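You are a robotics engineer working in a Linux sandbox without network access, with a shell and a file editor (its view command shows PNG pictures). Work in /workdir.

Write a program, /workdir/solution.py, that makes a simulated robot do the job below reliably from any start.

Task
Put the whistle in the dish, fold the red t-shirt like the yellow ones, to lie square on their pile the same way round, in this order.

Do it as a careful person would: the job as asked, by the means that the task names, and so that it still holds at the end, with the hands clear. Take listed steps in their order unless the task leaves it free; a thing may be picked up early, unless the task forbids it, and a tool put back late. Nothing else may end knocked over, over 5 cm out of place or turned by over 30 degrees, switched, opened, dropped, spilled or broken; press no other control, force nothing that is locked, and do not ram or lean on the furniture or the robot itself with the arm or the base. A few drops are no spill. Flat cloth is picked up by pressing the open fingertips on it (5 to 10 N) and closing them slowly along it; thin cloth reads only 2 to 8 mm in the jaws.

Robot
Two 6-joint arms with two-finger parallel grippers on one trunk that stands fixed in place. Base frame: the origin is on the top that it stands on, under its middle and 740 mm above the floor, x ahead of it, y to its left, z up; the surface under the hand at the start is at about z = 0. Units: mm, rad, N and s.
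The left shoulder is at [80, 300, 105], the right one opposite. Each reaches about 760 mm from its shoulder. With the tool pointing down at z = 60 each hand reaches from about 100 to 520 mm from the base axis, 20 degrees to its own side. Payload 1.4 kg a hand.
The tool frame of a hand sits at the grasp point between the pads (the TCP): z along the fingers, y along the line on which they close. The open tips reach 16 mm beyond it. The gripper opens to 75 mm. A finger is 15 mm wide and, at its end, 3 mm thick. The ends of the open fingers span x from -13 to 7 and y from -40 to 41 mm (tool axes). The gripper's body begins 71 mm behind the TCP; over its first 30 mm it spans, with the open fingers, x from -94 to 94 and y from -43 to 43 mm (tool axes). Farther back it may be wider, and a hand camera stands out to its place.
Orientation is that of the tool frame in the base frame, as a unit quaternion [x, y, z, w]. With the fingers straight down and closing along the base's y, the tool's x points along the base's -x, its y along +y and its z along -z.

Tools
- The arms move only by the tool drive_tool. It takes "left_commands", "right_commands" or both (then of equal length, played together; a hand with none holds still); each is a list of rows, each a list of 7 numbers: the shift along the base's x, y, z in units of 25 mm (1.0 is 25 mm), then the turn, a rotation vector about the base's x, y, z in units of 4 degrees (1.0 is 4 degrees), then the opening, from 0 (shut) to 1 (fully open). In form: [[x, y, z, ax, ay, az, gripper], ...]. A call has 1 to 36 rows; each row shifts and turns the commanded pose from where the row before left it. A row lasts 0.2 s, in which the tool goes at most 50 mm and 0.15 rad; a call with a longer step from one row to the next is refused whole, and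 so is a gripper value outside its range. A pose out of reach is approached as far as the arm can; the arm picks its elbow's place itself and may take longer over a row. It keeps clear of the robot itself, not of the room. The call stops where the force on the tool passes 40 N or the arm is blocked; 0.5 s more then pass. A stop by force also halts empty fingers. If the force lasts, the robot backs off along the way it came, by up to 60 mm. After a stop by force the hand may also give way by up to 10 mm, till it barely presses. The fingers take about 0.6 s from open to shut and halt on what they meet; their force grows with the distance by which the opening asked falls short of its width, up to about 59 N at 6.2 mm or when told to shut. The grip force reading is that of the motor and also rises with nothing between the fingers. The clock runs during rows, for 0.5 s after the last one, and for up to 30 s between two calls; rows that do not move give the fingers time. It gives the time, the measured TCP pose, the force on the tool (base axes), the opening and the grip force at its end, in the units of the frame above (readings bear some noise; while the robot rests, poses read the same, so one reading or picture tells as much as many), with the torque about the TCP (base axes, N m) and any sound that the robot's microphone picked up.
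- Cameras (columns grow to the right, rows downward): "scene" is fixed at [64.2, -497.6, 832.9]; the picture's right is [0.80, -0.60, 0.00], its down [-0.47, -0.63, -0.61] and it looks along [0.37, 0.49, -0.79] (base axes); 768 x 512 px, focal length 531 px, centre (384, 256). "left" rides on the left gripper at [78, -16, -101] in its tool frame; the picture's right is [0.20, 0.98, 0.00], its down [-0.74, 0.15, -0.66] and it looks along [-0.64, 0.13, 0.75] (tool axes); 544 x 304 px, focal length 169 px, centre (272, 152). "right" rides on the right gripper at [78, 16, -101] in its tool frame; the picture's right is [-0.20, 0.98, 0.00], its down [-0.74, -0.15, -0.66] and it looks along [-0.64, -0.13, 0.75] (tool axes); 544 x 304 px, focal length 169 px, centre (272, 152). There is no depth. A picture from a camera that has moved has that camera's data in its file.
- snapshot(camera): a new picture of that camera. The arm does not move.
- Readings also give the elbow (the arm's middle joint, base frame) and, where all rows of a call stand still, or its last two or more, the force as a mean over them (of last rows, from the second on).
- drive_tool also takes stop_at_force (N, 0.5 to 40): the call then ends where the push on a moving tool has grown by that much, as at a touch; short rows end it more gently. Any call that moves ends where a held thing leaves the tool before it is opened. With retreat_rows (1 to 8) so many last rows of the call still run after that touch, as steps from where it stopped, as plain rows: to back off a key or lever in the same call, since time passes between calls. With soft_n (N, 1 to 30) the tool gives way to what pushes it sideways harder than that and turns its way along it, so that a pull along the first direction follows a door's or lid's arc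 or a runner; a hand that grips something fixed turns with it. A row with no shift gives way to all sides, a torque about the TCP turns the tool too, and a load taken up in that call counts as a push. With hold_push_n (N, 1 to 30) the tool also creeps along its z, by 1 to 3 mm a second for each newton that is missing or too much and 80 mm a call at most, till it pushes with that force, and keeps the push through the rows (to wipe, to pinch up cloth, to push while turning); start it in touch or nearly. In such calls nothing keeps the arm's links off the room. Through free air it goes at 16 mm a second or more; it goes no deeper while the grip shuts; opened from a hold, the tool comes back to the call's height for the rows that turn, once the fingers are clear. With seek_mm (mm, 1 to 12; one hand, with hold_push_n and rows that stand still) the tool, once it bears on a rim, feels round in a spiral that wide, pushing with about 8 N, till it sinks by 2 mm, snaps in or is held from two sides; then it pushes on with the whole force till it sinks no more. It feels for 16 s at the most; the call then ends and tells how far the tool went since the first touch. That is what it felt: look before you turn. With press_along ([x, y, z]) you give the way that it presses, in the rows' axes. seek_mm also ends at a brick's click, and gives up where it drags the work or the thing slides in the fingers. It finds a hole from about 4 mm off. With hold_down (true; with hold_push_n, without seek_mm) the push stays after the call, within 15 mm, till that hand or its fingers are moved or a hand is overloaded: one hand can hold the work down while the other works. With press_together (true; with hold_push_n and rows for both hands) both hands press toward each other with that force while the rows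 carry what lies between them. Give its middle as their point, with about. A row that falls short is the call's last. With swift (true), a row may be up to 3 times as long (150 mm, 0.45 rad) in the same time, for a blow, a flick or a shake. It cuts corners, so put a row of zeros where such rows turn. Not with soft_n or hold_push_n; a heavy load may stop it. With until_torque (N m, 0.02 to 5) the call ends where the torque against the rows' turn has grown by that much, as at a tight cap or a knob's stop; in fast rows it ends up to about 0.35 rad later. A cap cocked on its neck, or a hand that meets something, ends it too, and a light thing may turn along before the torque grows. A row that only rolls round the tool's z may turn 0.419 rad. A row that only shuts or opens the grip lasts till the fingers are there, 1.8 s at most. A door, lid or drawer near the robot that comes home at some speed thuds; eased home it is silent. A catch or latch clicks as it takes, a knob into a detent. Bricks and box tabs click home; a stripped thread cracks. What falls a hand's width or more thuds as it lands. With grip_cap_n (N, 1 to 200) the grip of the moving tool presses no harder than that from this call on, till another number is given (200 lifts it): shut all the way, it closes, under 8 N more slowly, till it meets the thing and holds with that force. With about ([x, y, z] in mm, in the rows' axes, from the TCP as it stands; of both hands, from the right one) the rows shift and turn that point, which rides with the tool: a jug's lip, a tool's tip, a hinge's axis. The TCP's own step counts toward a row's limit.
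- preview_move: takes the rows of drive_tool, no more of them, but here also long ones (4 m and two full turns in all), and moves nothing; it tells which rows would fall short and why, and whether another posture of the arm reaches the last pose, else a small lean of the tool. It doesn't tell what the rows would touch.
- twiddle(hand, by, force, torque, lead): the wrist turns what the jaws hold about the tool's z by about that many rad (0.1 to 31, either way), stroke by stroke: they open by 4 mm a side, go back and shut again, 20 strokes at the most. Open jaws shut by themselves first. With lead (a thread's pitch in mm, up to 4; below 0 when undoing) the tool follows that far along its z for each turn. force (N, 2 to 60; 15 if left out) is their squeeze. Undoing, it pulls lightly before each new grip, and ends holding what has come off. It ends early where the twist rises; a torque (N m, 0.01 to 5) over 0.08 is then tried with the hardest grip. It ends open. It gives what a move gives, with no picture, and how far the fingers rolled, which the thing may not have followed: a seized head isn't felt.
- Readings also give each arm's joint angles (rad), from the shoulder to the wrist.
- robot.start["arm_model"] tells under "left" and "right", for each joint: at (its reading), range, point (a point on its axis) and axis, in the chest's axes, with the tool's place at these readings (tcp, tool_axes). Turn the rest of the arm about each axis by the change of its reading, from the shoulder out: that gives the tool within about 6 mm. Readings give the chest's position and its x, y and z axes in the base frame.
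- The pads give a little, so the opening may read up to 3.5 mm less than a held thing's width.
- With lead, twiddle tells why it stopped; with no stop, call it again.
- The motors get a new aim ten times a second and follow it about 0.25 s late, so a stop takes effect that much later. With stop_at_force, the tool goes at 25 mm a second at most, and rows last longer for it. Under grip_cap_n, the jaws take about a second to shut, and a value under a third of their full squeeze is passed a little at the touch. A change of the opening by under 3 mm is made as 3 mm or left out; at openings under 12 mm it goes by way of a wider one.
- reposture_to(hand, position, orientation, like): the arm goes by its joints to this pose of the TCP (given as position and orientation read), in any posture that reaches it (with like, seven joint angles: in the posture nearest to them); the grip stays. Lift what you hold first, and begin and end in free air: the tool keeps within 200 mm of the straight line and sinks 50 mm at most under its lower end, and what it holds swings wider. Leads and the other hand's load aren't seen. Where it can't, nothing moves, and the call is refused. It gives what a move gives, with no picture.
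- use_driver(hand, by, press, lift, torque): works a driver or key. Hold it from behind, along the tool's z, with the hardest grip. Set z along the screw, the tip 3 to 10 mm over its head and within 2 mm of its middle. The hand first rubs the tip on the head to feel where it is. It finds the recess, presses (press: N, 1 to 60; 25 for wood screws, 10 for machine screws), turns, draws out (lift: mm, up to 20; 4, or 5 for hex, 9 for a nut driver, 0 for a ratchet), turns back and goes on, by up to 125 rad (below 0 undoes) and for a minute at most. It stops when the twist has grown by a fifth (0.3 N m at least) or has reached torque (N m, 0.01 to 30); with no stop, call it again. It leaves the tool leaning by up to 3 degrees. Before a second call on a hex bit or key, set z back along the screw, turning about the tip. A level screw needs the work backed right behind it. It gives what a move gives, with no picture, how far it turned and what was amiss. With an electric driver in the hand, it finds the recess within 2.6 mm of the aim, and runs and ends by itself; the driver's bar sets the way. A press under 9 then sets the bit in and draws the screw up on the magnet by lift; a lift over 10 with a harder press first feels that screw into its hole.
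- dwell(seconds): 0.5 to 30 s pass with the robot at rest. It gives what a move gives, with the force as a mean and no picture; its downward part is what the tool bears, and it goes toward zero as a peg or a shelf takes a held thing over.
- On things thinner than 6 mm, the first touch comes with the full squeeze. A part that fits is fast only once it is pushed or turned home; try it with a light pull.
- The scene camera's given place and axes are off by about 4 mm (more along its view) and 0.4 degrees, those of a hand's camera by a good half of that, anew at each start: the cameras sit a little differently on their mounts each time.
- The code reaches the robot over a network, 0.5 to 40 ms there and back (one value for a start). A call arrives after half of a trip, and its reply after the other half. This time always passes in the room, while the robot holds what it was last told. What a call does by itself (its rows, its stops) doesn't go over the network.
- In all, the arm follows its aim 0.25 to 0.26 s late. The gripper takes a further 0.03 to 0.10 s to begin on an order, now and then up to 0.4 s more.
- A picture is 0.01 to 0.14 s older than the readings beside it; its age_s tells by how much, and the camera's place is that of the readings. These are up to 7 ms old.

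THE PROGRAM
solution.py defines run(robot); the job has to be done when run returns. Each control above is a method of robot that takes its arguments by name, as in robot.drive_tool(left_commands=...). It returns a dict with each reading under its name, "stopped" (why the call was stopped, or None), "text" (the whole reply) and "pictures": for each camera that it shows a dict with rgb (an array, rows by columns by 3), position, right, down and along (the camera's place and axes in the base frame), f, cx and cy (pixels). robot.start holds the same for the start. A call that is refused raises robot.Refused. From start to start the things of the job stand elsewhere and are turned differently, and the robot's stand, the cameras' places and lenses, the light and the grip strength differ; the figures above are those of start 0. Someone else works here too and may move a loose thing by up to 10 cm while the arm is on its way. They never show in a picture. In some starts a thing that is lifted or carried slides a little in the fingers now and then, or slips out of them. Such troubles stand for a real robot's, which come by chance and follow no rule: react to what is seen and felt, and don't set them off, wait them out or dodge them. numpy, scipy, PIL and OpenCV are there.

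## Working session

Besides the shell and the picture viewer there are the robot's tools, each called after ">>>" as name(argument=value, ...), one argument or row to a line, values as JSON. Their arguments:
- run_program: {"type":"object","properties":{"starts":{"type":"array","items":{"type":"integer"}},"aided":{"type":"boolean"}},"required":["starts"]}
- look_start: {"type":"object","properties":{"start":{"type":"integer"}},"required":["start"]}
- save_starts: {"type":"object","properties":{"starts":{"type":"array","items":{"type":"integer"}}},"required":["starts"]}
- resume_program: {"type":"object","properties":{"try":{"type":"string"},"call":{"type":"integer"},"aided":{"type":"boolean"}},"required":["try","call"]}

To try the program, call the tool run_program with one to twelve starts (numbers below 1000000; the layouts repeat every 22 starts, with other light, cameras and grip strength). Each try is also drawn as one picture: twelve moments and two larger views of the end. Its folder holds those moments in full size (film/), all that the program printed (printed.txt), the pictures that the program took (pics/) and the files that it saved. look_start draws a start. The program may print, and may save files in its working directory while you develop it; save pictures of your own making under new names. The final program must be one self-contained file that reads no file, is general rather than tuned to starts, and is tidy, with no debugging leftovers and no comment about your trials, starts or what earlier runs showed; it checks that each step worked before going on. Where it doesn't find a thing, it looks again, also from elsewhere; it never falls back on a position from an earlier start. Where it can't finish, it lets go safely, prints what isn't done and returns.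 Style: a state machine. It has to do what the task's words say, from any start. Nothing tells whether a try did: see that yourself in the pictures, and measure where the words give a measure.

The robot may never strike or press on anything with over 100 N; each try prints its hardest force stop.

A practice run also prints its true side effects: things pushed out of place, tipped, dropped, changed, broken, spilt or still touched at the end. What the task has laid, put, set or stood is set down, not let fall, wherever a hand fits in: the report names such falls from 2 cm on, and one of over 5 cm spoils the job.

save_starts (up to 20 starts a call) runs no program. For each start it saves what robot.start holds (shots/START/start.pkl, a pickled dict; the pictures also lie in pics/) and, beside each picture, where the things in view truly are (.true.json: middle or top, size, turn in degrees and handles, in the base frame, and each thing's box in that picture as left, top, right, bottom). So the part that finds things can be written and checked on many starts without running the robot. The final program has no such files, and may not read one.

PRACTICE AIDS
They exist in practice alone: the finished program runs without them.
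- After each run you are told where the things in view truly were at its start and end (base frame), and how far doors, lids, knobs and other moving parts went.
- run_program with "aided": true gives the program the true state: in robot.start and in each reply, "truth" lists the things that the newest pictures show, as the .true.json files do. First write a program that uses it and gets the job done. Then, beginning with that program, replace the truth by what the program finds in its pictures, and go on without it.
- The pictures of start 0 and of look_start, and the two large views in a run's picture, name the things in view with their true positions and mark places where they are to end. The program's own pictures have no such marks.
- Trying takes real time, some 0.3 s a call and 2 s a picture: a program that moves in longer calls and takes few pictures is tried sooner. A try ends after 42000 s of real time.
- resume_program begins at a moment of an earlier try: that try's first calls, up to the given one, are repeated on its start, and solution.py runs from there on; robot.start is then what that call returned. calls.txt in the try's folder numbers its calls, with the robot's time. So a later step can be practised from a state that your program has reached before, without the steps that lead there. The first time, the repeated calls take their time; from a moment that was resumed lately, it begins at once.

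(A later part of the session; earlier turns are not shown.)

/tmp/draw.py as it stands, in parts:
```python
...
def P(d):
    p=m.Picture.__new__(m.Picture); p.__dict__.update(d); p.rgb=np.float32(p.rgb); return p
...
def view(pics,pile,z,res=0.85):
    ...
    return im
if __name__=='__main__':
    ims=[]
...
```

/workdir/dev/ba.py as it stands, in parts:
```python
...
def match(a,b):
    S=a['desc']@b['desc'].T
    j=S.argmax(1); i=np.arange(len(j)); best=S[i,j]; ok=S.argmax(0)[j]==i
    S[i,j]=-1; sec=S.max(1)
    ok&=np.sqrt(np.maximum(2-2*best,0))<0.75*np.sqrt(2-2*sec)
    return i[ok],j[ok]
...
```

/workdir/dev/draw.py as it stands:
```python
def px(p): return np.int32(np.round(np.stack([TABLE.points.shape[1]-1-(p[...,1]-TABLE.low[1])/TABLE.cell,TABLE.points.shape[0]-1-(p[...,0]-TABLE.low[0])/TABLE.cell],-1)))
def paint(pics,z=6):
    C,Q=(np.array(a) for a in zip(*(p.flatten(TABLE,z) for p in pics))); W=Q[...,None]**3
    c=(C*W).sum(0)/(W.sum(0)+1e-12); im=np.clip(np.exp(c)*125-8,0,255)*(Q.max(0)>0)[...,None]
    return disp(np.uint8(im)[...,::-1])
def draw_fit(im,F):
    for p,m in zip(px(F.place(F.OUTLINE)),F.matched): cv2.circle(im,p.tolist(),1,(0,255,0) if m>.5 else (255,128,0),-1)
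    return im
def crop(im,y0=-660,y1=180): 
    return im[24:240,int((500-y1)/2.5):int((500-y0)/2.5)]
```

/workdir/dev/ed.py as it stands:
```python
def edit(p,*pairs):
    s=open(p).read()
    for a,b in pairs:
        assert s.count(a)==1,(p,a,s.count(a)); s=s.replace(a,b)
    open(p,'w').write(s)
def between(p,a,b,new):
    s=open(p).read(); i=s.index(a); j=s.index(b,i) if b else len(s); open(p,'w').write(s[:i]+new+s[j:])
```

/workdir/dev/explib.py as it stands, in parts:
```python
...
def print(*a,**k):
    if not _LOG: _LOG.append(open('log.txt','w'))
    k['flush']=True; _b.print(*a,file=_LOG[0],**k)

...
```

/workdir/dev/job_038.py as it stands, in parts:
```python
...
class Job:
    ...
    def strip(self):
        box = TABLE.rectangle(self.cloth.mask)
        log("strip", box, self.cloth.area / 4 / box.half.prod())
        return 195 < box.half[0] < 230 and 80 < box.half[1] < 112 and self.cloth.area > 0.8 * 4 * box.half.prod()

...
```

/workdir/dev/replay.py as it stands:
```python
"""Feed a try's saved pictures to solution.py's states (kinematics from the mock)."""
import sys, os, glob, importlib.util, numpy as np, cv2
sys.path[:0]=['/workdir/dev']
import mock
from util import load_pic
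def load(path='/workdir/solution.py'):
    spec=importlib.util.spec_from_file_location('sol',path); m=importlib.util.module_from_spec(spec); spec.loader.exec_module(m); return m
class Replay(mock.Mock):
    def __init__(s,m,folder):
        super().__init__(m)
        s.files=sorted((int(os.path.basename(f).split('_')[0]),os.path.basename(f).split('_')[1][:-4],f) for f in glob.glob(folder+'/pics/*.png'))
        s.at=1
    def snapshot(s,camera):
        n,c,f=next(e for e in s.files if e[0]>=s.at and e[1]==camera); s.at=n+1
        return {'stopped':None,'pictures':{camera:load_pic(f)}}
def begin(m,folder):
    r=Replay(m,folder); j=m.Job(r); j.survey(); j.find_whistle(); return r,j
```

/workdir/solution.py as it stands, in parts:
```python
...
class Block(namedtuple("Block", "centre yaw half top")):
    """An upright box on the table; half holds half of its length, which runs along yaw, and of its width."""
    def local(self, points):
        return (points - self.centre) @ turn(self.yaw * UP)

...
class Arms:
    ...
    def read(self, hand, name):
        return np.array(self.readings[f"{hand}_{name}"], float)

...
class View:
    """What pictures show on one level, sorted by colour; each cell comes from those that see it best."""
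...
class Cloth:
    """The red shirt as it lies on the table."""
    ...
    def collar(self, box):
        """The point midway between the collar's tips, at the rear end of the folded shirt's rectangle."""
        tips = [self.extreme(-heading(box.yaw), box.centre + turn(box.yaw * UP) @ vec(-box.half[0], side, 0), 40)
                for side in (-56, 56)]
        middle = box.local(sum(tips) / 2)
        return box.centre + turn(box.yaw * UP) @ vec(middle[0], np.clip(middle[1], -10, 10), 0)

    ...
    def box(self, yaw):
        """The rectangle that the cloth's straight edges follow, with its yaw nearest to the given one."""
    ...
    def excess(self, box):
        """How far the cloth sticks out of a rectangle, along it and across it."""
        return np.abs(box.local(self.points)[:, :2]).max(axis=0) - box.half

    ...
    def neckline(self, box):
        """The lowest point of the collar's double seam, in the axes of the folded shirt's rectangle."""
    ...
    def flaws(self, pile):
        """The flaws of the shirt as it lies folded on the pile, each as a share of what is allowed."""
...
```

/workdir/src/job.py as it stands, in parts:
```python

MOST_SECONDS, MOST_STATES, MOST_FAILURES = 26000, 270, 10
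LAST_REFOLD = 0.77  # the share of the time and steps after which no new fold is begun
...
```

>>> run_program(
  starts=[310,311,312,313,314,315,316,317,318,320,321,324],
  aided=true,
)

```text
start 310: the program ran to its end; ended at 783 s after 560 calls; force stops 0; side effects: none; picture: runs/065_start310/film.png
truly, at the start (base frame, mm): whistle middle [513.0, 158.0, 11.0], turned 81.0 degrees; dish top [521.0, 288.0, 4.0], turned 81.0 degrees; red t-shirt middle [371.0, -285.0, 28.0], its own corners (two of the hem, then the upper outer ends) [[361.0, -226.0, 36.0], [393.0, -272.0, 1.0], [374.0, -339.0, 1.0], [310.0, -196.0, 15.0]], the middle of its top edge [312.0, -300.0, 2.0], 20% lying open; folded yellow t-shirt middle [292.0, 261.0, 39.0], turned 83.0 degrees; folded yellow t-shirt middle [290.0, 271.0, 18.0], turned 82.0 degrees; laundry board middle [291.0, 263.0, 4.0], turned 82.0 degrees; dish middle [521.0, 288.0, 9.0], turned 81.0 degrees
truly, at the end (base frame, mm): whistle middle [523.0, 284.0, 15.0], turned 85.0 degrees; dish top [518.0, 288.0, 4.0], turned 82.0 degrees; red t-shirt middle [314.0, 261.0, 64.0], its own corners (two of the hem, then the upper outer ends) [[219.0, 233.0, 51.0], [255.0, 355.0, 58.0], [240.0, 253.0, 59.0], [276.0, 279.0, 70.0]], the middle of its top edge [195.0, 273.0, 51.0], 29% lying open; folded yellow t-shirt middle [292.0, 262.0, 39.0], turned 83.0 degrees
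truly, parts that move: bedside lamp switch slides from 0 (shut) to 2 (open) mm: -0 at the start, -0 to -0 on the way, -0 at the end
The red t-shirt lies on the pile; its worst flaw (turn) is 82% of what is allowed.
The red t-shirt lies on the pile; its worst flaw (size) is 80% of what is allowed.

start 311: the program ran to its end; ended at 1024 s after 683 calls; force stops 0; side effects: none; picture: runs/065_start311/film.png
truly, at the start (base frame, mm): whistle middle [435.0, 11.0, 11.0], turned 66.0 degrees; dish top [466.0, 142.0, 4.0], turned 92.0 degrees; red t-shirt middle [318.0, -468.0, 28.0], its own corners (two of the hem, then the upper outer ends) [[312.0, -408.0, 36.0], [341.0, -457.0, 1.0], [317.0, -523.0, 1.0], [263.0, -375.0, 15.0]], the middle of its top edge [258.0, -478.0, 2.0], 20% lying open; dish middle [466.0, 142.0, 9.0], turned 92.0 degrees; folded yellow t-shirt middle [262.0, 121.0, 39.0], turned 92.0 degrees; folded yellow t-shirt middle [256.0, 123.0, 18.0], turned 91.0 degrees; laundry board middle [261.0, 123.0, 4.0], turned 92.0 degrees
truly, at the end (base frame, mm): whistle middle [472.0, 145.0, 15.0], turned 93.0 degrees; dish top [466.0, 142.0, 4.0], turned 92.0 degrees; red t-shirt middle [283.0, 109.0, 66.0], its own corners (two of the hem, then the upper outer ends) [[176.0, 95.0, 61.0], [199.0, 172.0, 54.0], [245.0, 39.0, 61.0], [270.0, 147.0, 73.0]], the middle of its top edge [163.0, 93.0, 53.0], 25% lying open
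truly, parts that move: bedside lamp switch slides from 0 (shut) to 2 (open) mm: -0 at the start, -0 to -0 on the way, -0 at the end
Not done: the red t-shirt does not lie neatly folded on the pile.

start 312: the program ran to its end; ended at 831 s after 619 calls; force stops 0; side effects: none; picture: runs/065_start312/film.png
truly, at the start (base frame, mm): whistle middle [488.0, 130.0, 11.0], turned 105.0 degrees; dish top [506.0, 265.0, 4.0], turned -18.0 degrees; red t-shirt middle [401.0, -391.0, 28.0], its own corners (two of the hem, then the upper outer ends) [[405.0, -331.0, 36.0], [426.0, -384.0, 1.0], [391.0, -445.0, 1.0], [363.0, -290.0, 15.0]], the middle of its top edge [341.0, -391.0, 2.0], 20% lying open; dish middle [506.0, 265.0, 9.0], turned -18.0 degrees; folded yellow t-shirt middle [289.0, 207.0, 39.0], turned 91.0 degrees; folded yellow t-shirt middle [285.0, 209.0, 18.0], turned 90.0 degrees; laundry board middle [288.0, 208.0, 4.0], turned 91.0 degrees
truly, at the end (base frame, mm): red t-shirt middle [309.0, 205.0, 65.0], its own corners (two of the hem, then the upper outer ends) [[233.0, 161.0, 62.0], [249.0, 290.0, 56.0], [246.0, 165.0, 68.0], [277.0, 255.0, 78.0]], the middle of its top edge [190.0, 216.0, 61.0], 28% lying open; folded yellow t-shirt middle [289.0, 207.0, 39.0], turned 91.0 degrees; folded yellow t-shirt middle [285.0, 209.0, 18.0], turned 90.0 degrees
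truly, parts that move: bedside lamp switch slides from 0 (shut) to 2 (open) mm: -0 at the start, -0 to -0 on the way, -0 at the end
The red t-shirt lies on the pile; its worst flaw (creases) is 76% of what is allowed.
The red t-shirt lies on the pile; its worst flaw (outline) is 107% of what is allowed.
Not done: the red t-shirt does not lie neatly folded on the pile.

start 313: the program ran to its end; ended at 665 s after 485 calls; force stops 0; side effects: none; picture: runs/065_start313/film.png
truly, at the start (base frame, mm): whistle middle [491.0, 132.0, 11.0], turned 98.0 degrees; dish top [517.0, 302.0, 4.0], turned 66.0 degrees; red t-shirt middle [437.0, -344.0, 28.0], its own corners (two of the hem, then the upper outer ends) [[448.0, -285.0, 36.0], [462.0, -340.0, 1.0], [420.0, -396.0, 1.0], [411.0, -239.0, 15.0]], the middle of its top edge [377.0, -337.0, 2.0], 20% lying open; folded yellow t-shirt middle [291.0, 261.0, 39.0], turned 90.0 degrees; folded yellow t-shirt middle [288.0, 264.0, 18.0], turned 89.0 degrees; laundry board middle [290.0, 262.0, 4.0], turned 90.0 degrees; dish middle [517.0, 302.0, 9.0], turned 66.0 degrees
truly, at the end (base frame, mm): whistle middle [520.0, 303.0, 15.0], turned -118.0 degrees; dish top [517.0, 302.0, 4.0], turned 66.0 degrees; red t-shirt middle [305.0, 263.0, 69.0], its own corners (two of the hem, then the upper outer ends) [[239.0, 232.0, 69.0], [294.0, 324.0, 52.0], [241.0, 263.0, 63.0], [292.0, 302.0, 85.0]], the middle of its top edge [180.0, 272.0, 57.0], 27% lying open; folded yellow t-shirt middle [291.0, 261.0, 39.0], turned 90.0 degrees
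truly, parts that move: bedside lamp switch slides from 0 (shut) to 2 (open) mm: -0 at the start, -0 to -0 on the way, -0 at the end
The red t-shirt lies on the pile; its worst flaw (creases) is 89% of what is allowed.
The red t-shirt lies on the pile; its worst flaw (creases) is 116% of what is allowed.
Not done: the red t-shirt does not lie neatly folded on the pile.

start 314: the program ran to its end; ended at 1118 s after 700 calls; force stops 0; side effects: none; picture: runs/065_start314/film.png
truly, at the start (base frame, mm): whistle middle [499.0, 132.0, 11.0], turned 83.0 degrees; dish top [516.0, 255.0, 4.0], turned 113.0 degrees; red t-shirt middle [355.0, -298.0, 28.0], its own corners (two of the hem, then the upper outer ends) [[345.0, -239.0, 36.0], [377.0, -286.0, 1.0], [357.0, -352.0, 1.0], [295.0, -209.0, 15.0]], the middle of its top edge [296.0, -312.0, 2.0], 20% lying open; folded yellow t-shirt middle [288.0, 255.0, 39.0], turned 92.0 degrees; folded yellow t-shirt middle [282.0, 256.0, 18.0], turned 92.0 degrees; laundry board middle [286.0, 256.0, 4.0], turned 92.0 degrees; dish middle [516.0, 255.0, 9.0], turned 113.0 degrees
truly, at the end (base frame, mm): whistle middle [518.0, 251.0, 15.0], turned 111.0 degrees; dish top [516.0, 255.0, 4.0], turned 113.0 degrees; red t-shirt middle [323.0, -163.0, 6.0], its own corners (two of the hem, then the upper outer ends) [[327.0, 63.0, 19.0], [456.0, 32.0, 1.0], [515.0, -303.0, 8.0], [335.0, -238.0, 6.0]], the middle of its top edge [264.0, -359.0, 3.0], 70% lying open; folded yellow t-shirt middle [288.0, 255.0, 39.0], turned 92.0 degrees
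truly, parts that move: bedside lamp switch slides from 0 (shut) to 2 (open) mm: -0 at the start, -0 to -0 on the way, -0 at the end
Not done: the red t-shirt does not lie neatly folded on the pile.

start 315: the program ran to its end; ended at 782 s after 579 calls; force stops 0; side effects: none; picture: runs/065_start315/film.png
truly, at the start (base frame, mm): whistle middle [497.0, 100.0, 11.0], turned 84.0 degrees; dish top [506.0, 302.0, 4.0], turned 89.0 degrees; red t-shirt middle [384.0, -338.0, 28.0], its own corners (two of the hem, then the upper outer ends) [[385.0, -278.0, 36.0], [409.0, -330.0, 1.0], [377.0, -392.0, 1.0], [341.0, -240.0, 15.0]], the middle of its top edge [324.0, -342.0, 2.0], 20% lying open; folded yellow t-shirt middle [293.0, 225.0, 39.0], turned 89.0 degrees; dish middle [506.0, 302.0, 9.0], turned 89.0 degrees; folded yellow t-shirt middle [290.0, 230.0, 18.0], turned 88.0 degrees; laundry board middle [292.0, 227.0, 4.0], turned 88.0 degrees
truly, at the end (base frame, mm): whistle middle [507.0, 303.0, 15.0], turned 84.0 degrees; dish top [505.0, 302.0, 4.0], turned 89.0 degrees; red t-shirt middle [302.0, 226.0, 66.0], its own corners (two of the hem, then the upper outer ends) [[242.0, 133.0, 51.0], [274.0, 281.0, 59.0], [255.0, 224.0, 56.0], [259.0, 250.0, 65.0]], the middle of its top edge [172.0, 240.0, 47.0], 32% lying open; folded yellow t-shirt middle [293.0, 225.0, 39.0], turned 89.0 degrees
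truly, parts that move: bedside lamp switch slides from 0 (shut) to 2 (open) mm: -0 at the start, -0 to -0 on the way, -0 at the end
The red t-shirt lies on the pile; its worst flaw (creases) is 86% of what is allowed.
The red t-shirt lies on the pile; its worst flaw (size) is 169% of what is allowed.
Not done: the red t-shirt does not lie neatly folded on the pile.

start 316: the program ran to its end; ended at 918 s after 632 calls; force stops 0; side effects: none; picture: runs/065_start316/film.png
truly, at the start (base frame, mm): whistle middle [510.0, 130.0, 11.0], turned 76.0 degrees; dish top [491.0, 267.0, 4.0], turned -97.0 degrees; red t-shirt middle [363.0, -368.0, 28.0], its own corners (two of the hem, then the upper outer ends) [[357.0, -308.0, 36.0], [386.0, -357.0, 1.0], [361.0, -422.0, 1.0], [309.0, -275.0, 15.0]], the middle of its top edge [303.0, -378.0, 2.0], 20% lying open; dish middle [491.0, 267.0, 9.0], turned -97.0 degrees; folded yellow t-shirt middle [282.0, 194.0, 39.0], turned 79.0 degrees; folded yellow t-shirt middle [280.0, 204.0, 18.0], turned 79.0 degrees; laundry board middle [281.0, 196.0, 4.0], turned 79.0 degrees
truly, at the end (base frame, mm): whistle middle [494.0, 265.0, 15.0], turned 82.0 degrees; dish top [490.0, 267.0, 4.0], turned -97.0 degrees; red t-shirt middle [293.0, 191.0, 65.0], its own corners (two of the hem, then the upper outer ends) [[173.0, 169.0, 54.0], [230.0, 262.0, 57.0], [234.0, 137.0, 65.0], [271.0, 233.0, 77.0]], the middle of its top edge [184.0, 211.0, 54.0], 26% lying open; folded yellow t-shirt middle [282.0, 194.0, 39.0], turned 79.0 degrees
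truly, parts that move: bedside lamp switch slides from 0 (shut) to 2 (open) mm: -0 at the start, -0 to -0 on the way, -0 at the end
The red t-shirt lies on the pile; its worst flaw (creases) is 75% of what is allowed.
The red t-shirt lies on the pile; its worst flaw (outline) is 106% of what is allowed.
Not done: the red t-shirt does not lie neatly folded on the pile.

start 317: the program ran to its end; ended at 974 s after 731 calls; force stops 0; side effects: none; picture: runs/065_start317/film.png
truly, at the start (base frame, mm): whistle middle [445.0, 59.0, 11.0], turned 94.0 degrees; dish top [462.0, 223.0, 4.0], turned 87.0 degrees; red t-shirt middle [304.0, -411.0, 28.0], its own corners (two of the hem, then the upper outer ends) [[321.0, -353.0, 36.0], [330.0, -409.0, 1.0], [283.0, -461.0, 1.0], [288.0, -304.0, 15.0]], the middle of its top edge [245.0, -398.0, 2.0], 20% lying open; dish middle [462.0, 223.0, 9.0], turned 87.0 degrees; folded yellow t-shirt middle [255.0, 109.0, 39.0], turned 84.0 degrees; folded yellow t-shirt middle [253.0, 117.0, 18.0], turned 83.0 degrees; laundry board middle [254.0, 111.0, 4.0], turned 83.0 degrees
truly, at the end (base frame, mm): whistle middle [466.0, 211.0, 15.0], turned 85.0 degrees; dish top [462.0, 223.0, 4.0], turned 87.0 degrees; red t-shirt middle [271.0, 102.0, 66.0], its own corners (two of the hem, then the upper outer ends) [[176.0, 62.0, 51.0], [250.0, 171.0, 56.0], [212.0, 112.0, 51.0], [231.0, 109.0, 63.0]], the middle of its top edge [145.0, 118.0, 52.0], 31% lying open
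truly, parts that move: bedside lamp switch slides from 0 (shut) to 2 (open) mm: -0 at the start, -0 to -0 on the way, -0 at the end
The red t-shirt lies on the pile; its worst flaw (outline) is 89% of what is allowed.
The red t-shirt lies on the pile; its worst flaw (outline) is 92% of what is allowed.
The red t-shirt lies on the pile; its worst flaw (size) is 81% of what is allowed.

start 318: the program ran to its end; ended at 607 s after 437 calls; force stops 0; side effects: none; picture: runs/065_start318/film.png
truly, at the start (base frame, mm): whistle middle [526.0, 52.0, 11.0], turned 97.0 degrees; dish top [504.0, 218.0, 4.0], turned -99.0 degrees; red t-shirt middle [339.0, -436.0, 28.0], its own corners (two of the hem, then the upper outer ends) [[346.0, -376.0, 36.0], [364.0, -431.0, 1.0], [326.0, -489.0, 1.0], [306.0, -333.0, 15.0]], the middle of its top edge [278.0, -433.0, 2.0], 20% lying open; dish middle [504.0, 218.0, 9.0], turned -99.0 degrees; folded yellow t-shirt middle [281.0, 125.0, 39.0], turned 100.0 degrees; folded yellow t-shirt middle [276.0, 122.0, 18.0], turned 99.0 degrees; laundry board middle [279.0, 126.0, 4.0], turned 99.0 degrees
truly, at the end (base frame, mm): whistle middle [507.0, 210.0, 15.0], turned 82.0 degrees; dish top [501.0, 218.0, 4.0], turned -100.0 degrees; red t-shirt middle [310.0, 124.0, 64.0], its own corners (two of the hem, then the upper outer ends) [[255.0, 50.0, 57.0], [240.0, 178.0, 61.0], [265.0, 66.0, 69.0], [293.0, 169.0, 84.0]], the middle of its top edge [189.0, 93.0, 51.0], 29% lying open
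truly, parts that move: bedside lamp switch slides from 0 (shut) to 2 (open) mm: -0 at the start, -0 to -0 on the way, -0 at the end
The red t-shirt lies on the pile; its worst flaw (size) is 95% of what is allowed.

start 320: the program ran to its end; ended at 656 s after 484 calls; force stops 0; side effects: none; picture: runs/065_start320/film.png
truly, at the start (base frame, mm): whistle middle [523.0, 129.0, 11.0], turned 111.0 degrees; dish top [512.0, 253.0, 4.0], turned -5.0 degrees; red t-shirt middle [373.0, -298.0, 28.0], its own corners (two of the hem, then the upper outer ends) [[383.0, -239.0, 36.0], [398.0, -294.0, 1.0], [357.0, -350.0, 1.0], [345.0, -194.0, 15.0]], the middle of its top edge [312.0, -292.0, 2.0], 20% lying open; folded yellow t-shirt middle [288.0, 210.0, 39.0], turned 96.0 degrees; folded yellow t-shirt middle [283.0, 209.0, 18.0], turned 95.0 degrees; dish middle [512.0, 253.0, 9.0], turned -5.0 degrees; laundry board middle [287.0, 212.0, 4.0], turned 96.0 degrees
truly, at the end (base frame, mm): whistle middle [510.0, 253.0, 15.0], turned 179.0 degrees; dish top [512.0, 253.0, 4.0], turned -5.0 degrees; red t-shirt middle [308.0, 204.0, 68.0], its own corners (two of the hem, then the upper outer ends) [[223.0, 177.0, 51.0], [270.0, 265.0, 54.0], [256.0, 176.0, 68.0], [285.0, 253.0, 79.0]], the middle of its top edge [186.0, 193.0, 51.0], 25% lying open; folded yellow t-shirt middle [288.0, 210.0, 39.0], turned 96.0 degrees
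truly, parts that move: bedside lamp switch slides from 0 (shut) to 2 (open) mm: -0 at the start, -0 to -0 on the way, -0 at the end
The red t-shirt lies on the pile; its worst flaw (outline) is 80% of what is allowed.
The red t-shirt lies on the pile; its worst flaw (size) is 75% of what is allowed.

start 321: the program ran to its end; ended at 662 s after 459 calls; force stops 0; side effects: none; picture: runs/065_start321/film.png
truly, at the start (base frame, mm): whistle middle [522.0, 154.0, 11.0], turned 64.0 degrees; dish top [533.0, 294.0, 4.0], turned 86.0 degrees; red t-shirt middle [383.0, -329.0, 28.0], its own corners (two of the hem, then the upper outer ends) [[389.0, -269.0, 36.0], [408.0, -323.0, 1.0], [371.0, -382.0, 1.0], [349.0, -227.0, 15.0]], the middle of its top edge [322.0, -327.0, 2.0], 20% lying open; folded yellow t-shirt middle [309.0, 186.0, 39.0], turned 95.0 degrees; folded yellow t-shirt middle [303.0, 185.0, 18.0], turned 94.0 degrees; dish middle [533.0, 294.0, 9.0], turned 86.0 degrees; laundry board middle [308.0, 187.0, 4.0], turned 95.0 degrees
truly, at the end (base frame, mm): whistle middle [529.0, 298.0, 15.0], turned 82.0 degrees; dish top [533.0, 294.0, 4.0], turned 86.0 degrees; red t-shirt middle [329.0, 179.0, 64.0], its own corners (two of the hem, then the upper outer ends) [[246.0, 102.0, 51.0], [256.0, 236.0, 59.0], [257.0, 158.0, 51.0], [297.0, 204.0, 75.0]], the middle of its top edge [216.0, 156.0, 51.0], 29% lying open; folded yellow t-shirt middle [309.0, 186.0, 39.0], turned 95.0 degrees; folded yellow t-shirt middle [304.0, 186.0, 18.0], turned 94.0 degrees
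truly, parts that move: bedside lamp switch slides from 0 (shut) to 2 (open) mm: -0 at the start, -0 to -0 on the way, -0 at the end
The red t-shirt lies on the pile; its worst flaw (outline) is 79% of what is allowed.
The red t-shirt lies on the pile; its worst flaw (outline) is 102% of what is allowed.
Not done: the red t-shirt does not lie neatly folded on the pile.

start 324: the program ran to its end; ended at 856 s after 611 calls; force stops 0; side effects: none; picture: runs/065_start324/film.png
truly, at the start (base frame, mm): whistle middle [514.0, 116.0, 11.0], turned 83.0 degrees; dish top [521.0, 293.0, 4.0], turned 102.0 degrees; red t-shirt middle [303.0, -384.0, 28.0], its own corners (two of the hem, then the upper outer ends) [[305.0, -324.0, 36.0], [328.0, -376.0, 1.0], [295.0, -438.0, 1.0], [262.0, -285.0, 15.0]], the middle of its top edge [243.0, -386.0, 2.0], 20% lying open; folded yellow t-shirt middle [296.0, 243.0, 39.0], turned 89.0 degrees; folded yellow t-shirt middle [293.0, 247.0, 18.0], turned 88.0 degrees; laundry board middle [295.0, 244.0, 4.0], turned 88.0 degrees; dish middle [521.0, 293.0, 9.0], turned 102.0 degrees
truly, at the end (base frame, mm): whistle middle [529.0, 297.0, 15.0], turned 100.0 degrees; dish top [524.0, 293.0, 4.0], turned 101.0 degrees; red t-shirt middle [324.0, 255.0, 65.0], its own corners (two of the hem, then the upper outer ends) [[229.0, 198.0, 59.0], [253.0, 318.0, 53.0], [287.0, 223.0, 56.0], [284.0, 279.0, 66.0]], the middle of its top edge [204.0, 261.0, 51.0], 28% lying open; folded yellow t-shirt middle [297.0, 244.0, 39.0], turned 89.0 degrees
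truly, parts that move: bedside lamp switch slides from 0 (shut) to 2 (open) mm: -0 at the start, -0 to -0 on the way, -0 at the end
The red t-shirt lies on the pile; its worst flaw (size) is 113% of what is allowed.
The red t-shirt lies on the pile; its worst flaw (outline) is 65% of what is allowed.
```

```bash
cd /workdir; for s in 310 311 312 313 314 315 316 317 318 320 321 324; do echo "== $s"; grep -E "^LOOK|TROUBLE|first fold|ON PILE" runs/065_start$s/log.txt | python3 -c "
import sys,re
for l in sys.stdin:
    if l.startswith('LOOK'):
        m=re.match(r'LOOK (\d+) call \d+ \[(.*?)\] (by sleeves|hem right|hem left|sideways) (\S+) area \d+ print (\d+)',l); print(f\"{m[2][:4]}:{dict(zip(['by sleeves','hem right','hem left','sideways'],'BRLS'))[m[3]]}{float(m[4])*100:.0f}\"+(f'p{m[5]}' if m[2]=='first side' else '^' if int(m[5])>250 else '') if float(m[4])>.42 else m[2][:4],end=' ')
    elif l.startswith('ON'): print('|')
    elif l.startswith('first'): print('('+' '.join(l.split()[3:6:2])+')',end=' ')
    else: print('<'+l.strip()[8:70]+'>',end=' ')
print()"; done; cat dev/chain.py
```

```text
== 310
 drag drag ends:L53 side:L55^ side:S85 side:S85^ firs:S83p0 (83 223) seco half |
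stac stac <a hand is empty @grasp>take>check_hold> stac drag drag ends:B81 diag:L78 side:S82 side:S89^ firs:S85p0 (83 215) seco drag drag ends:B78 diag:L77 side:S85^ firs:S81p0 (74 223) seco half |
stac 
== 311
 drag drag ends:B90 diag:L84 side:S67 side:S74^ diag:L79 side:S78^ firs:S56p0 (86 218) side:S58^ drag drag drag ends drag drag ends:R52 slee:B54^ drag drag drag drag ends drag drag drag drag drag ends drag drag drag ends:R86 slee:B86 diag:L81 side:S85^ firs:S81p0 (82 222) seco <a hand is empty @turn_over>grasp>take>check_hold> seco half 
== 312
 drag ends drag ends:R85 slee:B75 diag:L78 side:S61^ diag:L85 side:S61^ drag ends:B63 diag:L66 side:S83^ firs:S87p0 (82 224) seco half |
stac stac drag drag ends:R66^ slee:B75 diag:L68 side:S84 side:S87^ firs:S86p0 (86 226) seco half |
stac 
== 313
 drag ends drag ends:L78^ side:S86 side:S84^ firs:S74p0 (71 229) seco half |
stac stac drag drag ends drag ends:B84 diag:L79 side:S78 side:S82^ firs:S71p0 (69 206) seco half |
stac 
== 314
 drag drag drag ends:R44 slee drag drag ends:S63^ diag:L91^ side:S86 side:S60^ diag:L82 side:S82^ firs:S71p0 (63 227) side:S57^ drag drag ends:S61^ <a hand fell short of its goal @grasp>take>play> ends:S57^ diag:L88 side:S62^ diag:L83 side:S60^ diag:L87 side:S48^ drag ends:L86 side:S68^ diag:L73 side:S61^ diag:L72 side:S55^ drag:L62 side drag drag drag drag ends:R55 slee:B66^ diag:L66 side:S81^ 
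== 315
 drag drag ends drag ends drag ends:R74^ slee:B84 diag:L82 side:S84 side:S86^ firs:S85p0 (89 242) seco half |
stac stac drag drag ends slee:B66 diag:L59 side:S87 side:S82^ firs:S72p0 (88 232) seco half |
stac 
== 316
 drag drag ends drag ends:R88 slee:B73 diag:L84 side:S83^ firs:S83p0 (70 228) seco half |
stac stac drag drag drag drag drag ends drag drag ends slee:R65^ drag drag ends:R63^ slee:B70^ diag:L66^ side:S84^ firs:S84p0 (77 232) seco half |
stac 
== 317
 drag ends drag ends:L79^ side:S88 side:S86^ firs:S81p0 (81 228) seco half |
stac stac drag drag drag ends:L83 side:S83^ firs:S82p0 (85 218) seco half |
stac stac drag drag ends drag ends:R88^ slee:B73 diag:L78 side:S87 side:S84^ firs:S79p0 (79 225) seco half |
stac 
== 318
 drag drag ends drag ends:R76 slee:B83^ diag:L80 side:S81^ firs:S82p0 (70 228) seco half <a hand is empty @grasp>take>check_hold> half <a hand is empty @grasp>take>check_hold> half drag drag ends:B74^ diag:L84 side:S89^ firs:S85p0 (84 229) seco half |
stac 
== 320
 drag ends drag ends:R90 slee:B84^ diag:L67 side:S85^ firs:S76p0 (76 214) seco half |
stac stac drag drag ends slee:B66 diag:L58 side:S67 side:S89^ firs:S73p0 (74 223) seco half |
stac 
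== 321
 drag ends drag ends:L70^ side:S86 side:S80^ firs:S78p0 (79 231) seco half |
stac stac drag drag ends drag ends:B75 diag:L70 side:S86 side:S86^ firs:S82p0 (69 229) seco half |
stac 
== 324
 drag ends:L46 side:S70^ diag:L84 side:S71^ side:S76 diag:L87^ side:S84 side:S69^ drag drag ends:L86 side:S83 side:S85^ firs:S81p0 (79 233) seco half |
stac stac <a hand is empty @grasp>take>check_hold> stac drag drag ends:B75 diag:L80 side:S79 side:S85^ firs:S85p0 (79 224) seco half |
stac 
import sys,glob,re
for d in sorted(glob.glob(f'/workdir/runs/{sys.argv[1]}_start*'),key=lambda d:int(d.split('start')[-1])):
    if sys.argv[2:] and d.split('start')[-1] not in sys.argv[2:]: continue
    o=[]; T=open(d+'/log.txt').read()
    for l in T.split('\n'):
        m=re.match(r'LOOK (\d+) call (\d+) \[(.*?)\] (.*) (\S+) area (\d+) print (\d+)',l)
        if m: o.append(f"{m[1]}:{m[3].replace(' side','')[:5]}>"+(f"{dict(zip(('by sleeves','hem right','hem left','sideways'),'TRLS')).get(m[4],m[4])}{m[5][1:]}{'U' if int(m[7])>900 else 'D'}" if float(m[5])>.2 else '-'))
        elif l.startswith('TROUBLE'): o.append('!'+l[8:48])
        elif l.startswith(('first fold','squared','ON PILE')): o.append('('+l.replace('first fold: ','').replace('squared ','')+')')
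    print(d.split('start')[-1],re.findall(r' w(\d+) t',T)[-1]+'s',' '.join(o))
```

```bash
cd /workdir; cat > /tmp/looks.py <<'EOF'
import pickle,cv2,numpy as np,glob,sys
ims=[]
for a in sys.argv[2:]:
    s,lo,hi=a.split(':')
    for k in range(int(lo),int(hi)+1):
        try: d=pickle.load(open(f'/workdir/runs/{sys.argv[1]}_start{s}/look_{k:02d}.pkl','rb'))
        except FileNotFoundError: break
        im=np.ascontiguousarray(d['im'][::-1,::-1,::-1][30:250,150:480]); im=cv2.resize(im,None,fx=.58,fy=.58,interpolation=cv2.INTER_AREA)
        cv2.putText(im,f"{s} {k} {(d['history'] or [''])[-1][:5]} {d['score']:.2f}",(2,12),0,.45,(255,255,255),1); ims.append(im)
ims+=[0*ims[0]]*(-len(ims)%9)
cv2.imwrite('/tmp/a.png',np.vstack([np.hstack(ims[k:k+9]) for k in range(0,len(ims),9)]))
EOF
python3 /tmp/looks.py 065 311:1:36 314:1:45
```

```text
(no output)
```

View /tmp/a.png

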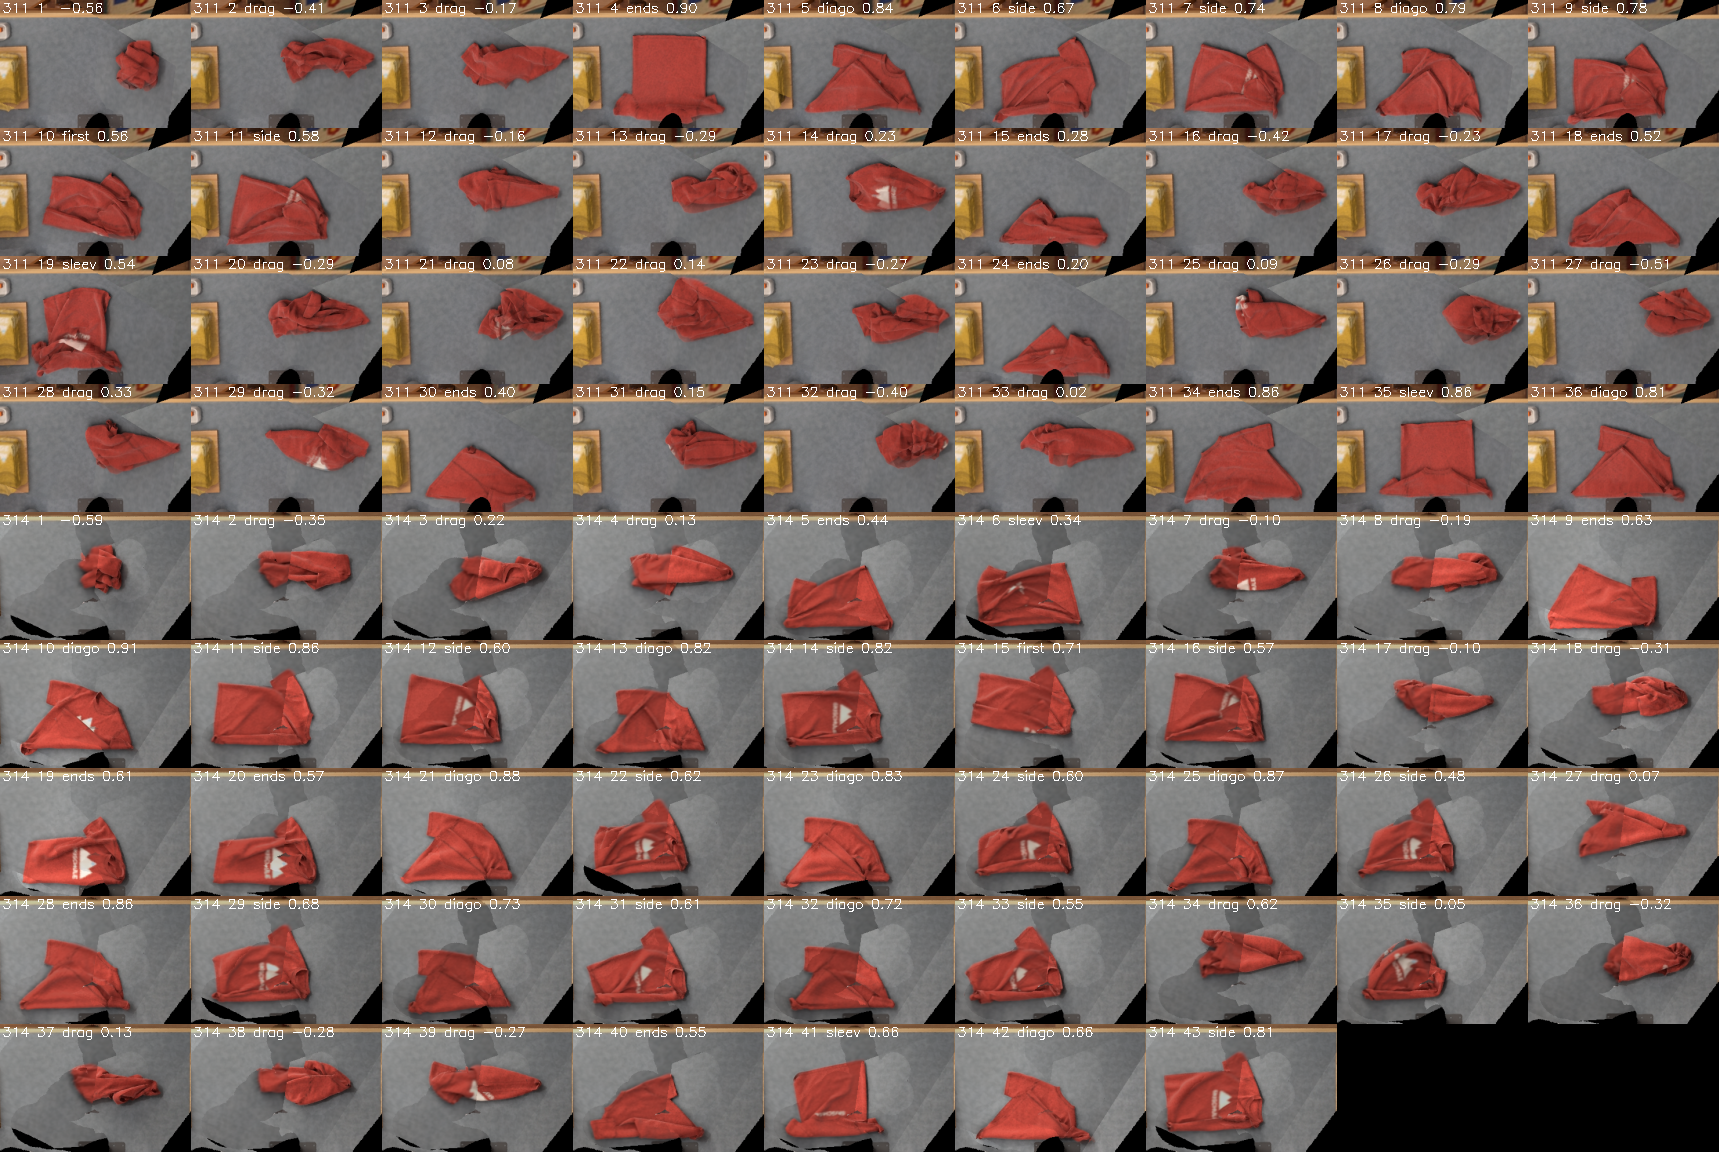

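```bash
cd /workdir; export PYTHONDONTWRITEBYTECODE=1; python3 dev/final.py; cmp solution.py dev/old/solution_064_final.py; cat > /tmp/d5.py <<'EOF'
exec(open('/tmp/draw.py').read().split("if __name__")[0])
np.set_printoptions(linewidth=200,suppress=True)
ims=[];R=[]
for f in sorted(glob.glob('/workdir/runs/065_start*/over_*.pkl')):
    d=pickle.load(open(f,'rb'))
    if len(d['pics'])<3: continue
    pile=m.Block(*d['pile']); pics=[P(p) for p in d['pics']]
    c=m.Cloth(m.View(pics,60,40)); b=c.box(pile.yaw); o=pile.local(c.points)[:,:2]; fl=c.flaws(pile)
    row=np.r_[np.ptp(b.local(c.points)[:,:2],axis=0),2*b.half,(np.array([o.max(0),-o.min(0)])-(114.5,94.5)).ravel(),np.degrees(b.yaw-pile.yaw),c.excess(b),c.neckline(b)[1],100*np.array(list(fl.values()))]
    name=f.split('start')[1][:3]; R.append(row); print(name,row.round().astype(int))
    im=view(pics,pile,60,1.15); cv2.putText(im,f'{name} {max(fl.values()):.2f} {max(fl,key=fl.get)}',(3,18),0,.6,(255,255,255),2); ims.append(im)
print(list(fl)); print(np.mean(R,0).round(1),np.std(R,0).round(1),sep='\n')
ims+=[0*ims[0]]*(-len(ims)%7)
cv2.imwrite('/tmp/a.png',np.vstack([np.hstack(ims[k:k+7]) for k in range(0,len(ims),7)]))
EOF
python3 /tmp/d5.py; for s in 310 311 312 313 314 315 316 317 318 320 321 324; do echo -n "$s "; grep -E "^\[.* w[0-9]+ t|ON PILE" runs/065_start$s/log.txt | grep -B1 "ON PILE" | grep -oE " w[0-9]+ t" | tr '\n' ' '; grep -c STATE runs/065_start$s/log.txt; done
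```

```text
310 [236 188 225 175   6   4   5   5  -7   8   7 -12  26  33  46  82  66  69  47  52]
310 [234 207 222 199   7  12  -2   6   0  10   6  -5  51  80  56   6  54  60  24  21]
312 [220 196 212 186   4  13 -13  -4  -4   6   6   8  56  44  42  50  50  76  16  31]
312 [228 203 224 177   9  12  -8   2  -3   3  16  10  51  64 107  37  61  49  25  42]
313 [227 178 208 172 -10  -2   3   3   6  10   5 -10  38  60  55  80  56  89  35  42]
313 [233 188 217 176  -3  -1   7  -1  -1  12  10  -8  30  26  68   9  67 116  70  31]
315 [238 207 226 191  -6   3  14  16   0  12   9  20  67  81  67   2  71  86  13  83]
315 [238 229 226 207  -7  13  13  28  -2   8  16  -8 119 169 107  24  81 134  46  31]
316 [231 199 217 188  -3   3   5   8   4  11   9   8  34  47  63  45  61  75  15  31]
316 [223 197 207 178  -4   7  -4   2   1  11  16   8  30  65 106  18  77  65  25  31]
317 [233 199 215 194  10  -5  -4  16  -1  16   3  10  67  47  89  18  56  70  52  42]
317 [235 209 216 201   0   4   3  14   2  16   4   8  59  86  92  24  59  46  30  31]
317 [245 207 225 205   8   4  10  14  -1  13   2 -12  62  81  71  11  54  41  48  52]
318 [251 202 234 191  20   4   8   6   3  15   8 -10  87  95  85  39  66  51  14  42]
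320 [229 188 213 174  -2 -15   3  15   2  14  10   5  63  36  80  24  68  53  39  21]
320 [233 172 219 164   5 -18  -2   2   0  12   5 -10  73  75  64   5  58  65  58  42]
321 [235 206 219 191   6   6   1  11   2  14   8 -10  46  74  79  27  66  53  44  42]
321 [242 201 221 191  11  -9   5  20   2  18   6 -12  87  58 102  28  70  46  27  52]
324 [255 215 238 198  10   8  16  18   0  14  10 -18  77 113  81   0  75  39  13  73]
324 [232 203 219 191  13  14 -10  -1   1  12   8   8  61  62  65   7  62  37   6  31]
['edges', 'size', 'outline', 'turn', 'squareness', 'creases', 'print', 'collar']
[234.8 199.7 220.1 187.4   3.7   2.9   2.4   9.    0.2  11.8   8.3  -1.6  59.3  69.7  76.3  26.9  63.9  66.   32.3  41.1]
[ 8.3 12.4  7.7 11.7  7.6  8.8  7.7  8.2  2.8  3.7  3.9 10.4 22.3 31.2 19.4 22.8  8.  24.7 17.1 15.3]
310  w2932 t  w6502 t 64
311 87
312  w4327 t  w6612 t 63
313  w2881 t  w5625 t 51
314 91
315  w3888 t  w6279 t 59
316  w3324 t  w7209 t 71
317  w3155 t  w5106 t  w7466 t 73
318  w5284 t 51
320  w3071 t  w5631 t 52
321  w3100 t  w5719 t 51
324  w4093 t  w6643 t 66
```

View /tmp/a.png

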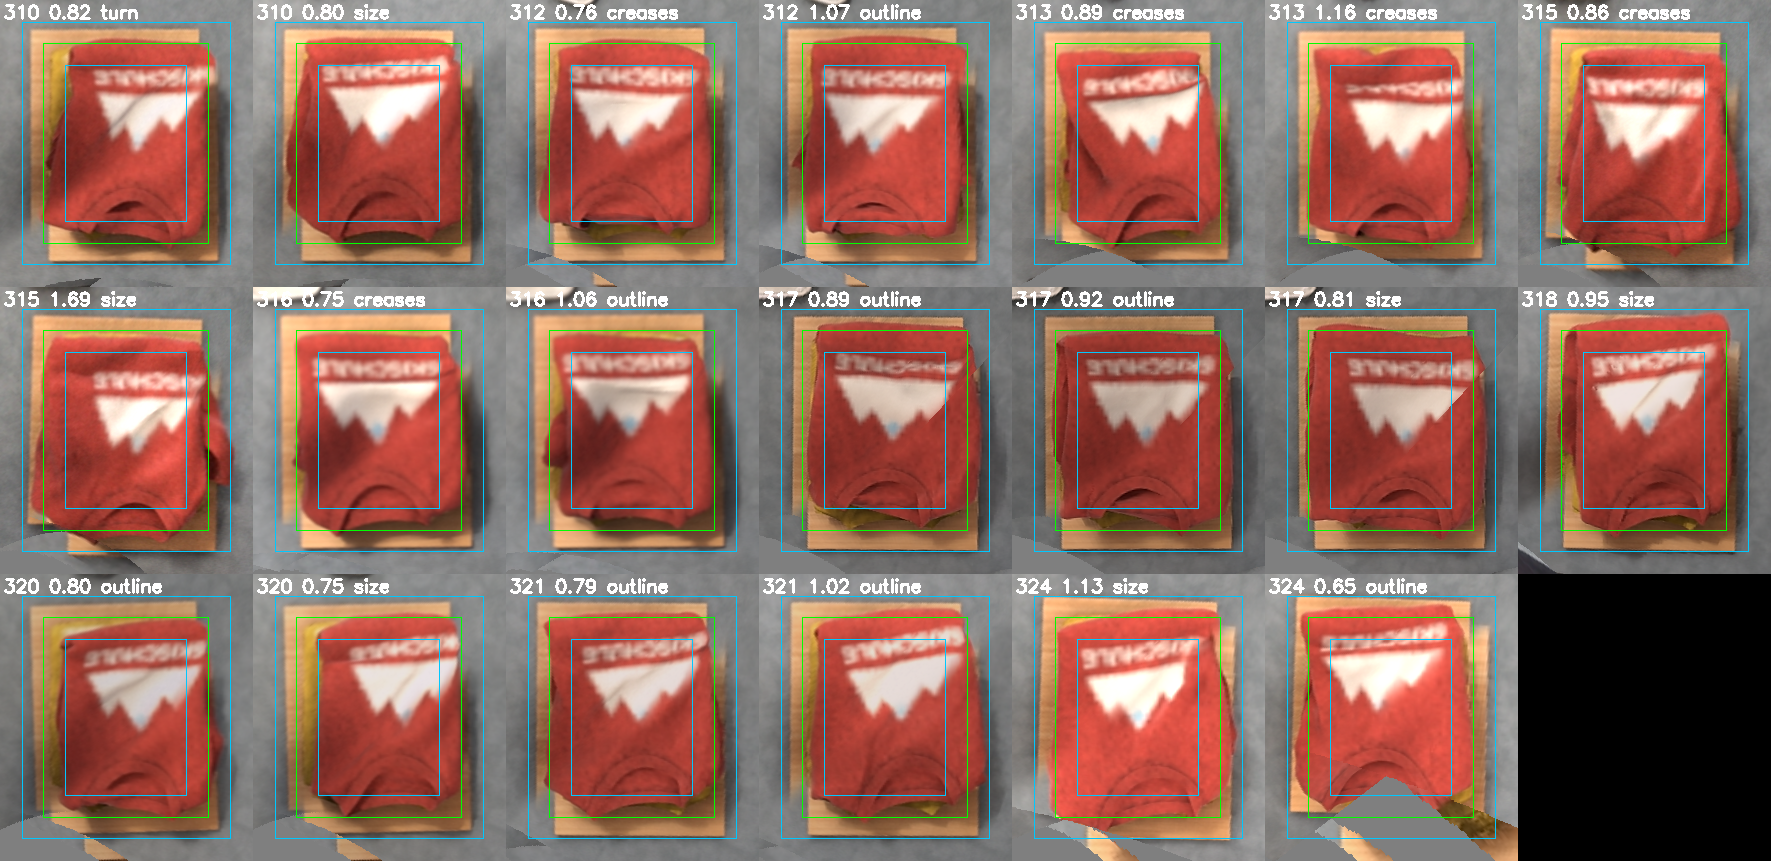

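```bash
cd /workdir; export PYTHONDONTWRITEBYTECODE=1; PYTHONPATH=dev python3 -c "
from ed import *
edit('src/job.py',('(0.3 * collar[1] + 7)','(0.3 * collar[1] + 10)'))"
python3 dev/final.py; cp solution.py dev/old/solution_066_final.py; diff dev/old/solution_063.py solution.py; for p in 285,215 290,283 260,115; do PILE=$p STATES=29 python3 dev/mock.py | tail -4; done
sed -i 's/^MOST_SECONDS, MOST_STATES, MOST_FAILURES = 26000,/MOST_SECONDS, MOST_STATES, MOST_FAILURES = 13000,/' solution.py; diff solution.py dev/old/solution_066_final.py
```

```text
968c968
<                 "size": max(*np.abs(size - 2 * FOLDED_HALF), *2 * (FOLDED_HALF - box.half)) / 24,
---
>                 "size": max(*np.abs(size - 2 * FOLDED_HALF), *2 * (FOLDED_HALF - 3 - box.half)) / 24,
1075,1076c1075,1077
< MOST_SECONDS, MOST_STATES, MOST_FAILURES = 39000, 400, 10
< FIRST_DEMAND = 0.82  # the flaw that passes at the first attempt; each further one may be a little worse, up to 1
---
> MOST_SECONDS, MOST_STATES, MOST_FAILURES = 26000, 270, 10
> LAST_REFOLD = 0.77  # the share of the time and steps after which no new fold is begun
> FIRST_DEMAND = 0.82  # the flaw that passes at first; by the last fold it has grown to 1
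1179a1181,1185
>     def shirt(self, view):
>         """The shirt in a view. What is red beyond the pile belongs to the room."""
>         view.red &= TABLE.points[..., 1] < self.pile.corners()[:, 1].max() + 45
>         return Cloth(view)
> 
1329c1335
<         self.cloth = Cloth(View(pictures, 6))
---
>         self.cloth = self.shirt(View(pictures, 6))
1333c1339
<                 self.cloth = Cloth(View(pictures, 6))
---
>                 self.cloth = self.shirt(View(pictures, 6))
1336c1342
<             self.cloth = Cloth(View(pictures, PILE_TOP + 15))
---
>             self.cloth = self.shirt(View(pictures, PILE_TOP + 15))
1389c1395
<         if shape is SIDEWAYS:
---
>         if shape is SIDEWAYS and "drag" in self.history[-6:]:  # a twist that lasts longer needs a fresh start
1506,1507c1512,1513
<                                 {"left": 0.8 * ahead * Y})
<                       for ahead, up in ((0.4, 0.12), (0.8, -0.05), (1, -0.3))]
---
>                                 {"left": 0.7 * ahead * Y})
>                       for ahead, up in ((0.45, 0.14), (0.92, -0.03), (1.15, -0.3))]
1576c1582
<         return self.fit.score > 0.62 and abs(collar - FOLD_MM) < 22 and abs(hem - 143 - FOLD_MM) < 32
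---
>         return self.fit.score > 0.62 and abs(collar - FOLD_MM) < 22 and abs(hem - 138 - FOLD_MM) < 30
1631c1637
<         widths = pair(np.clip(hem - 76, 146, 158), np.clip(2 * collar + 4, 172, 177) - pleats / 2)
---
>         widths = pair(np.clip(hem - 78, 143, 154), np.clip(2 * collar + 2, 168, 173) - pleats / 2)
1658c1664
<         edge = pile.centre - FOLDED_HALF[0] * out + (0.3 * collar[1] + 7) * np.cross(UP, out) + pile.top * UP
---
>         edge = pile.centre - FOLDED_HALF[0] * out + (0.3 * collar[1] + 10) * np.cross(UP, out) + pile.top * UP
1723c1729
<         self.cloth = Cloth(View(pictures, PILE_TOP + 10, 40))
---
>         self.cloth = self.shirt(View(pictures, PILE_TOP + 10, 40))
1726c1732,1733
<         if flaw >= min(FIRST_DEMAND + 0.04 * (self.history.count("stack") - 1), 1) and self.spent() < 0.72:
---
>         lateness = self.spent() / LAST_REFOLD
>         if lateness < 1 and flaw >= FIRST_DEMAND + (1 - FIRST_DEMAND) * lateness ** 2:
MOCK step 10 call 162: arms 67 (row 0/14) pile 90 self 10
The red t-shirt lies on the pile; its worst flaw (collar) is 208% of what is allowed.
Not done: the red t-shirt does not lie neatly folded on the pile.
The red t-shirt lies on the pile; its worst flaw (collar) is 208% of what is allowed.
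Not done: the red t-shirt does not lie neatly folded on the pile.
The red t-shirt lies on the pile; its worst flaw (collar) is 208% of what is allowed.
Not done: the red t-shirt does not lie neatly folded on the pile.
1075c1075
< MOST_SECONDS, MOST_STATES, MOST_FAILURES = 13000, 270, 10
---
> MOST_SECONDS, MOST_STATES, MOST_FAILURES = 26000, 270, 10
```

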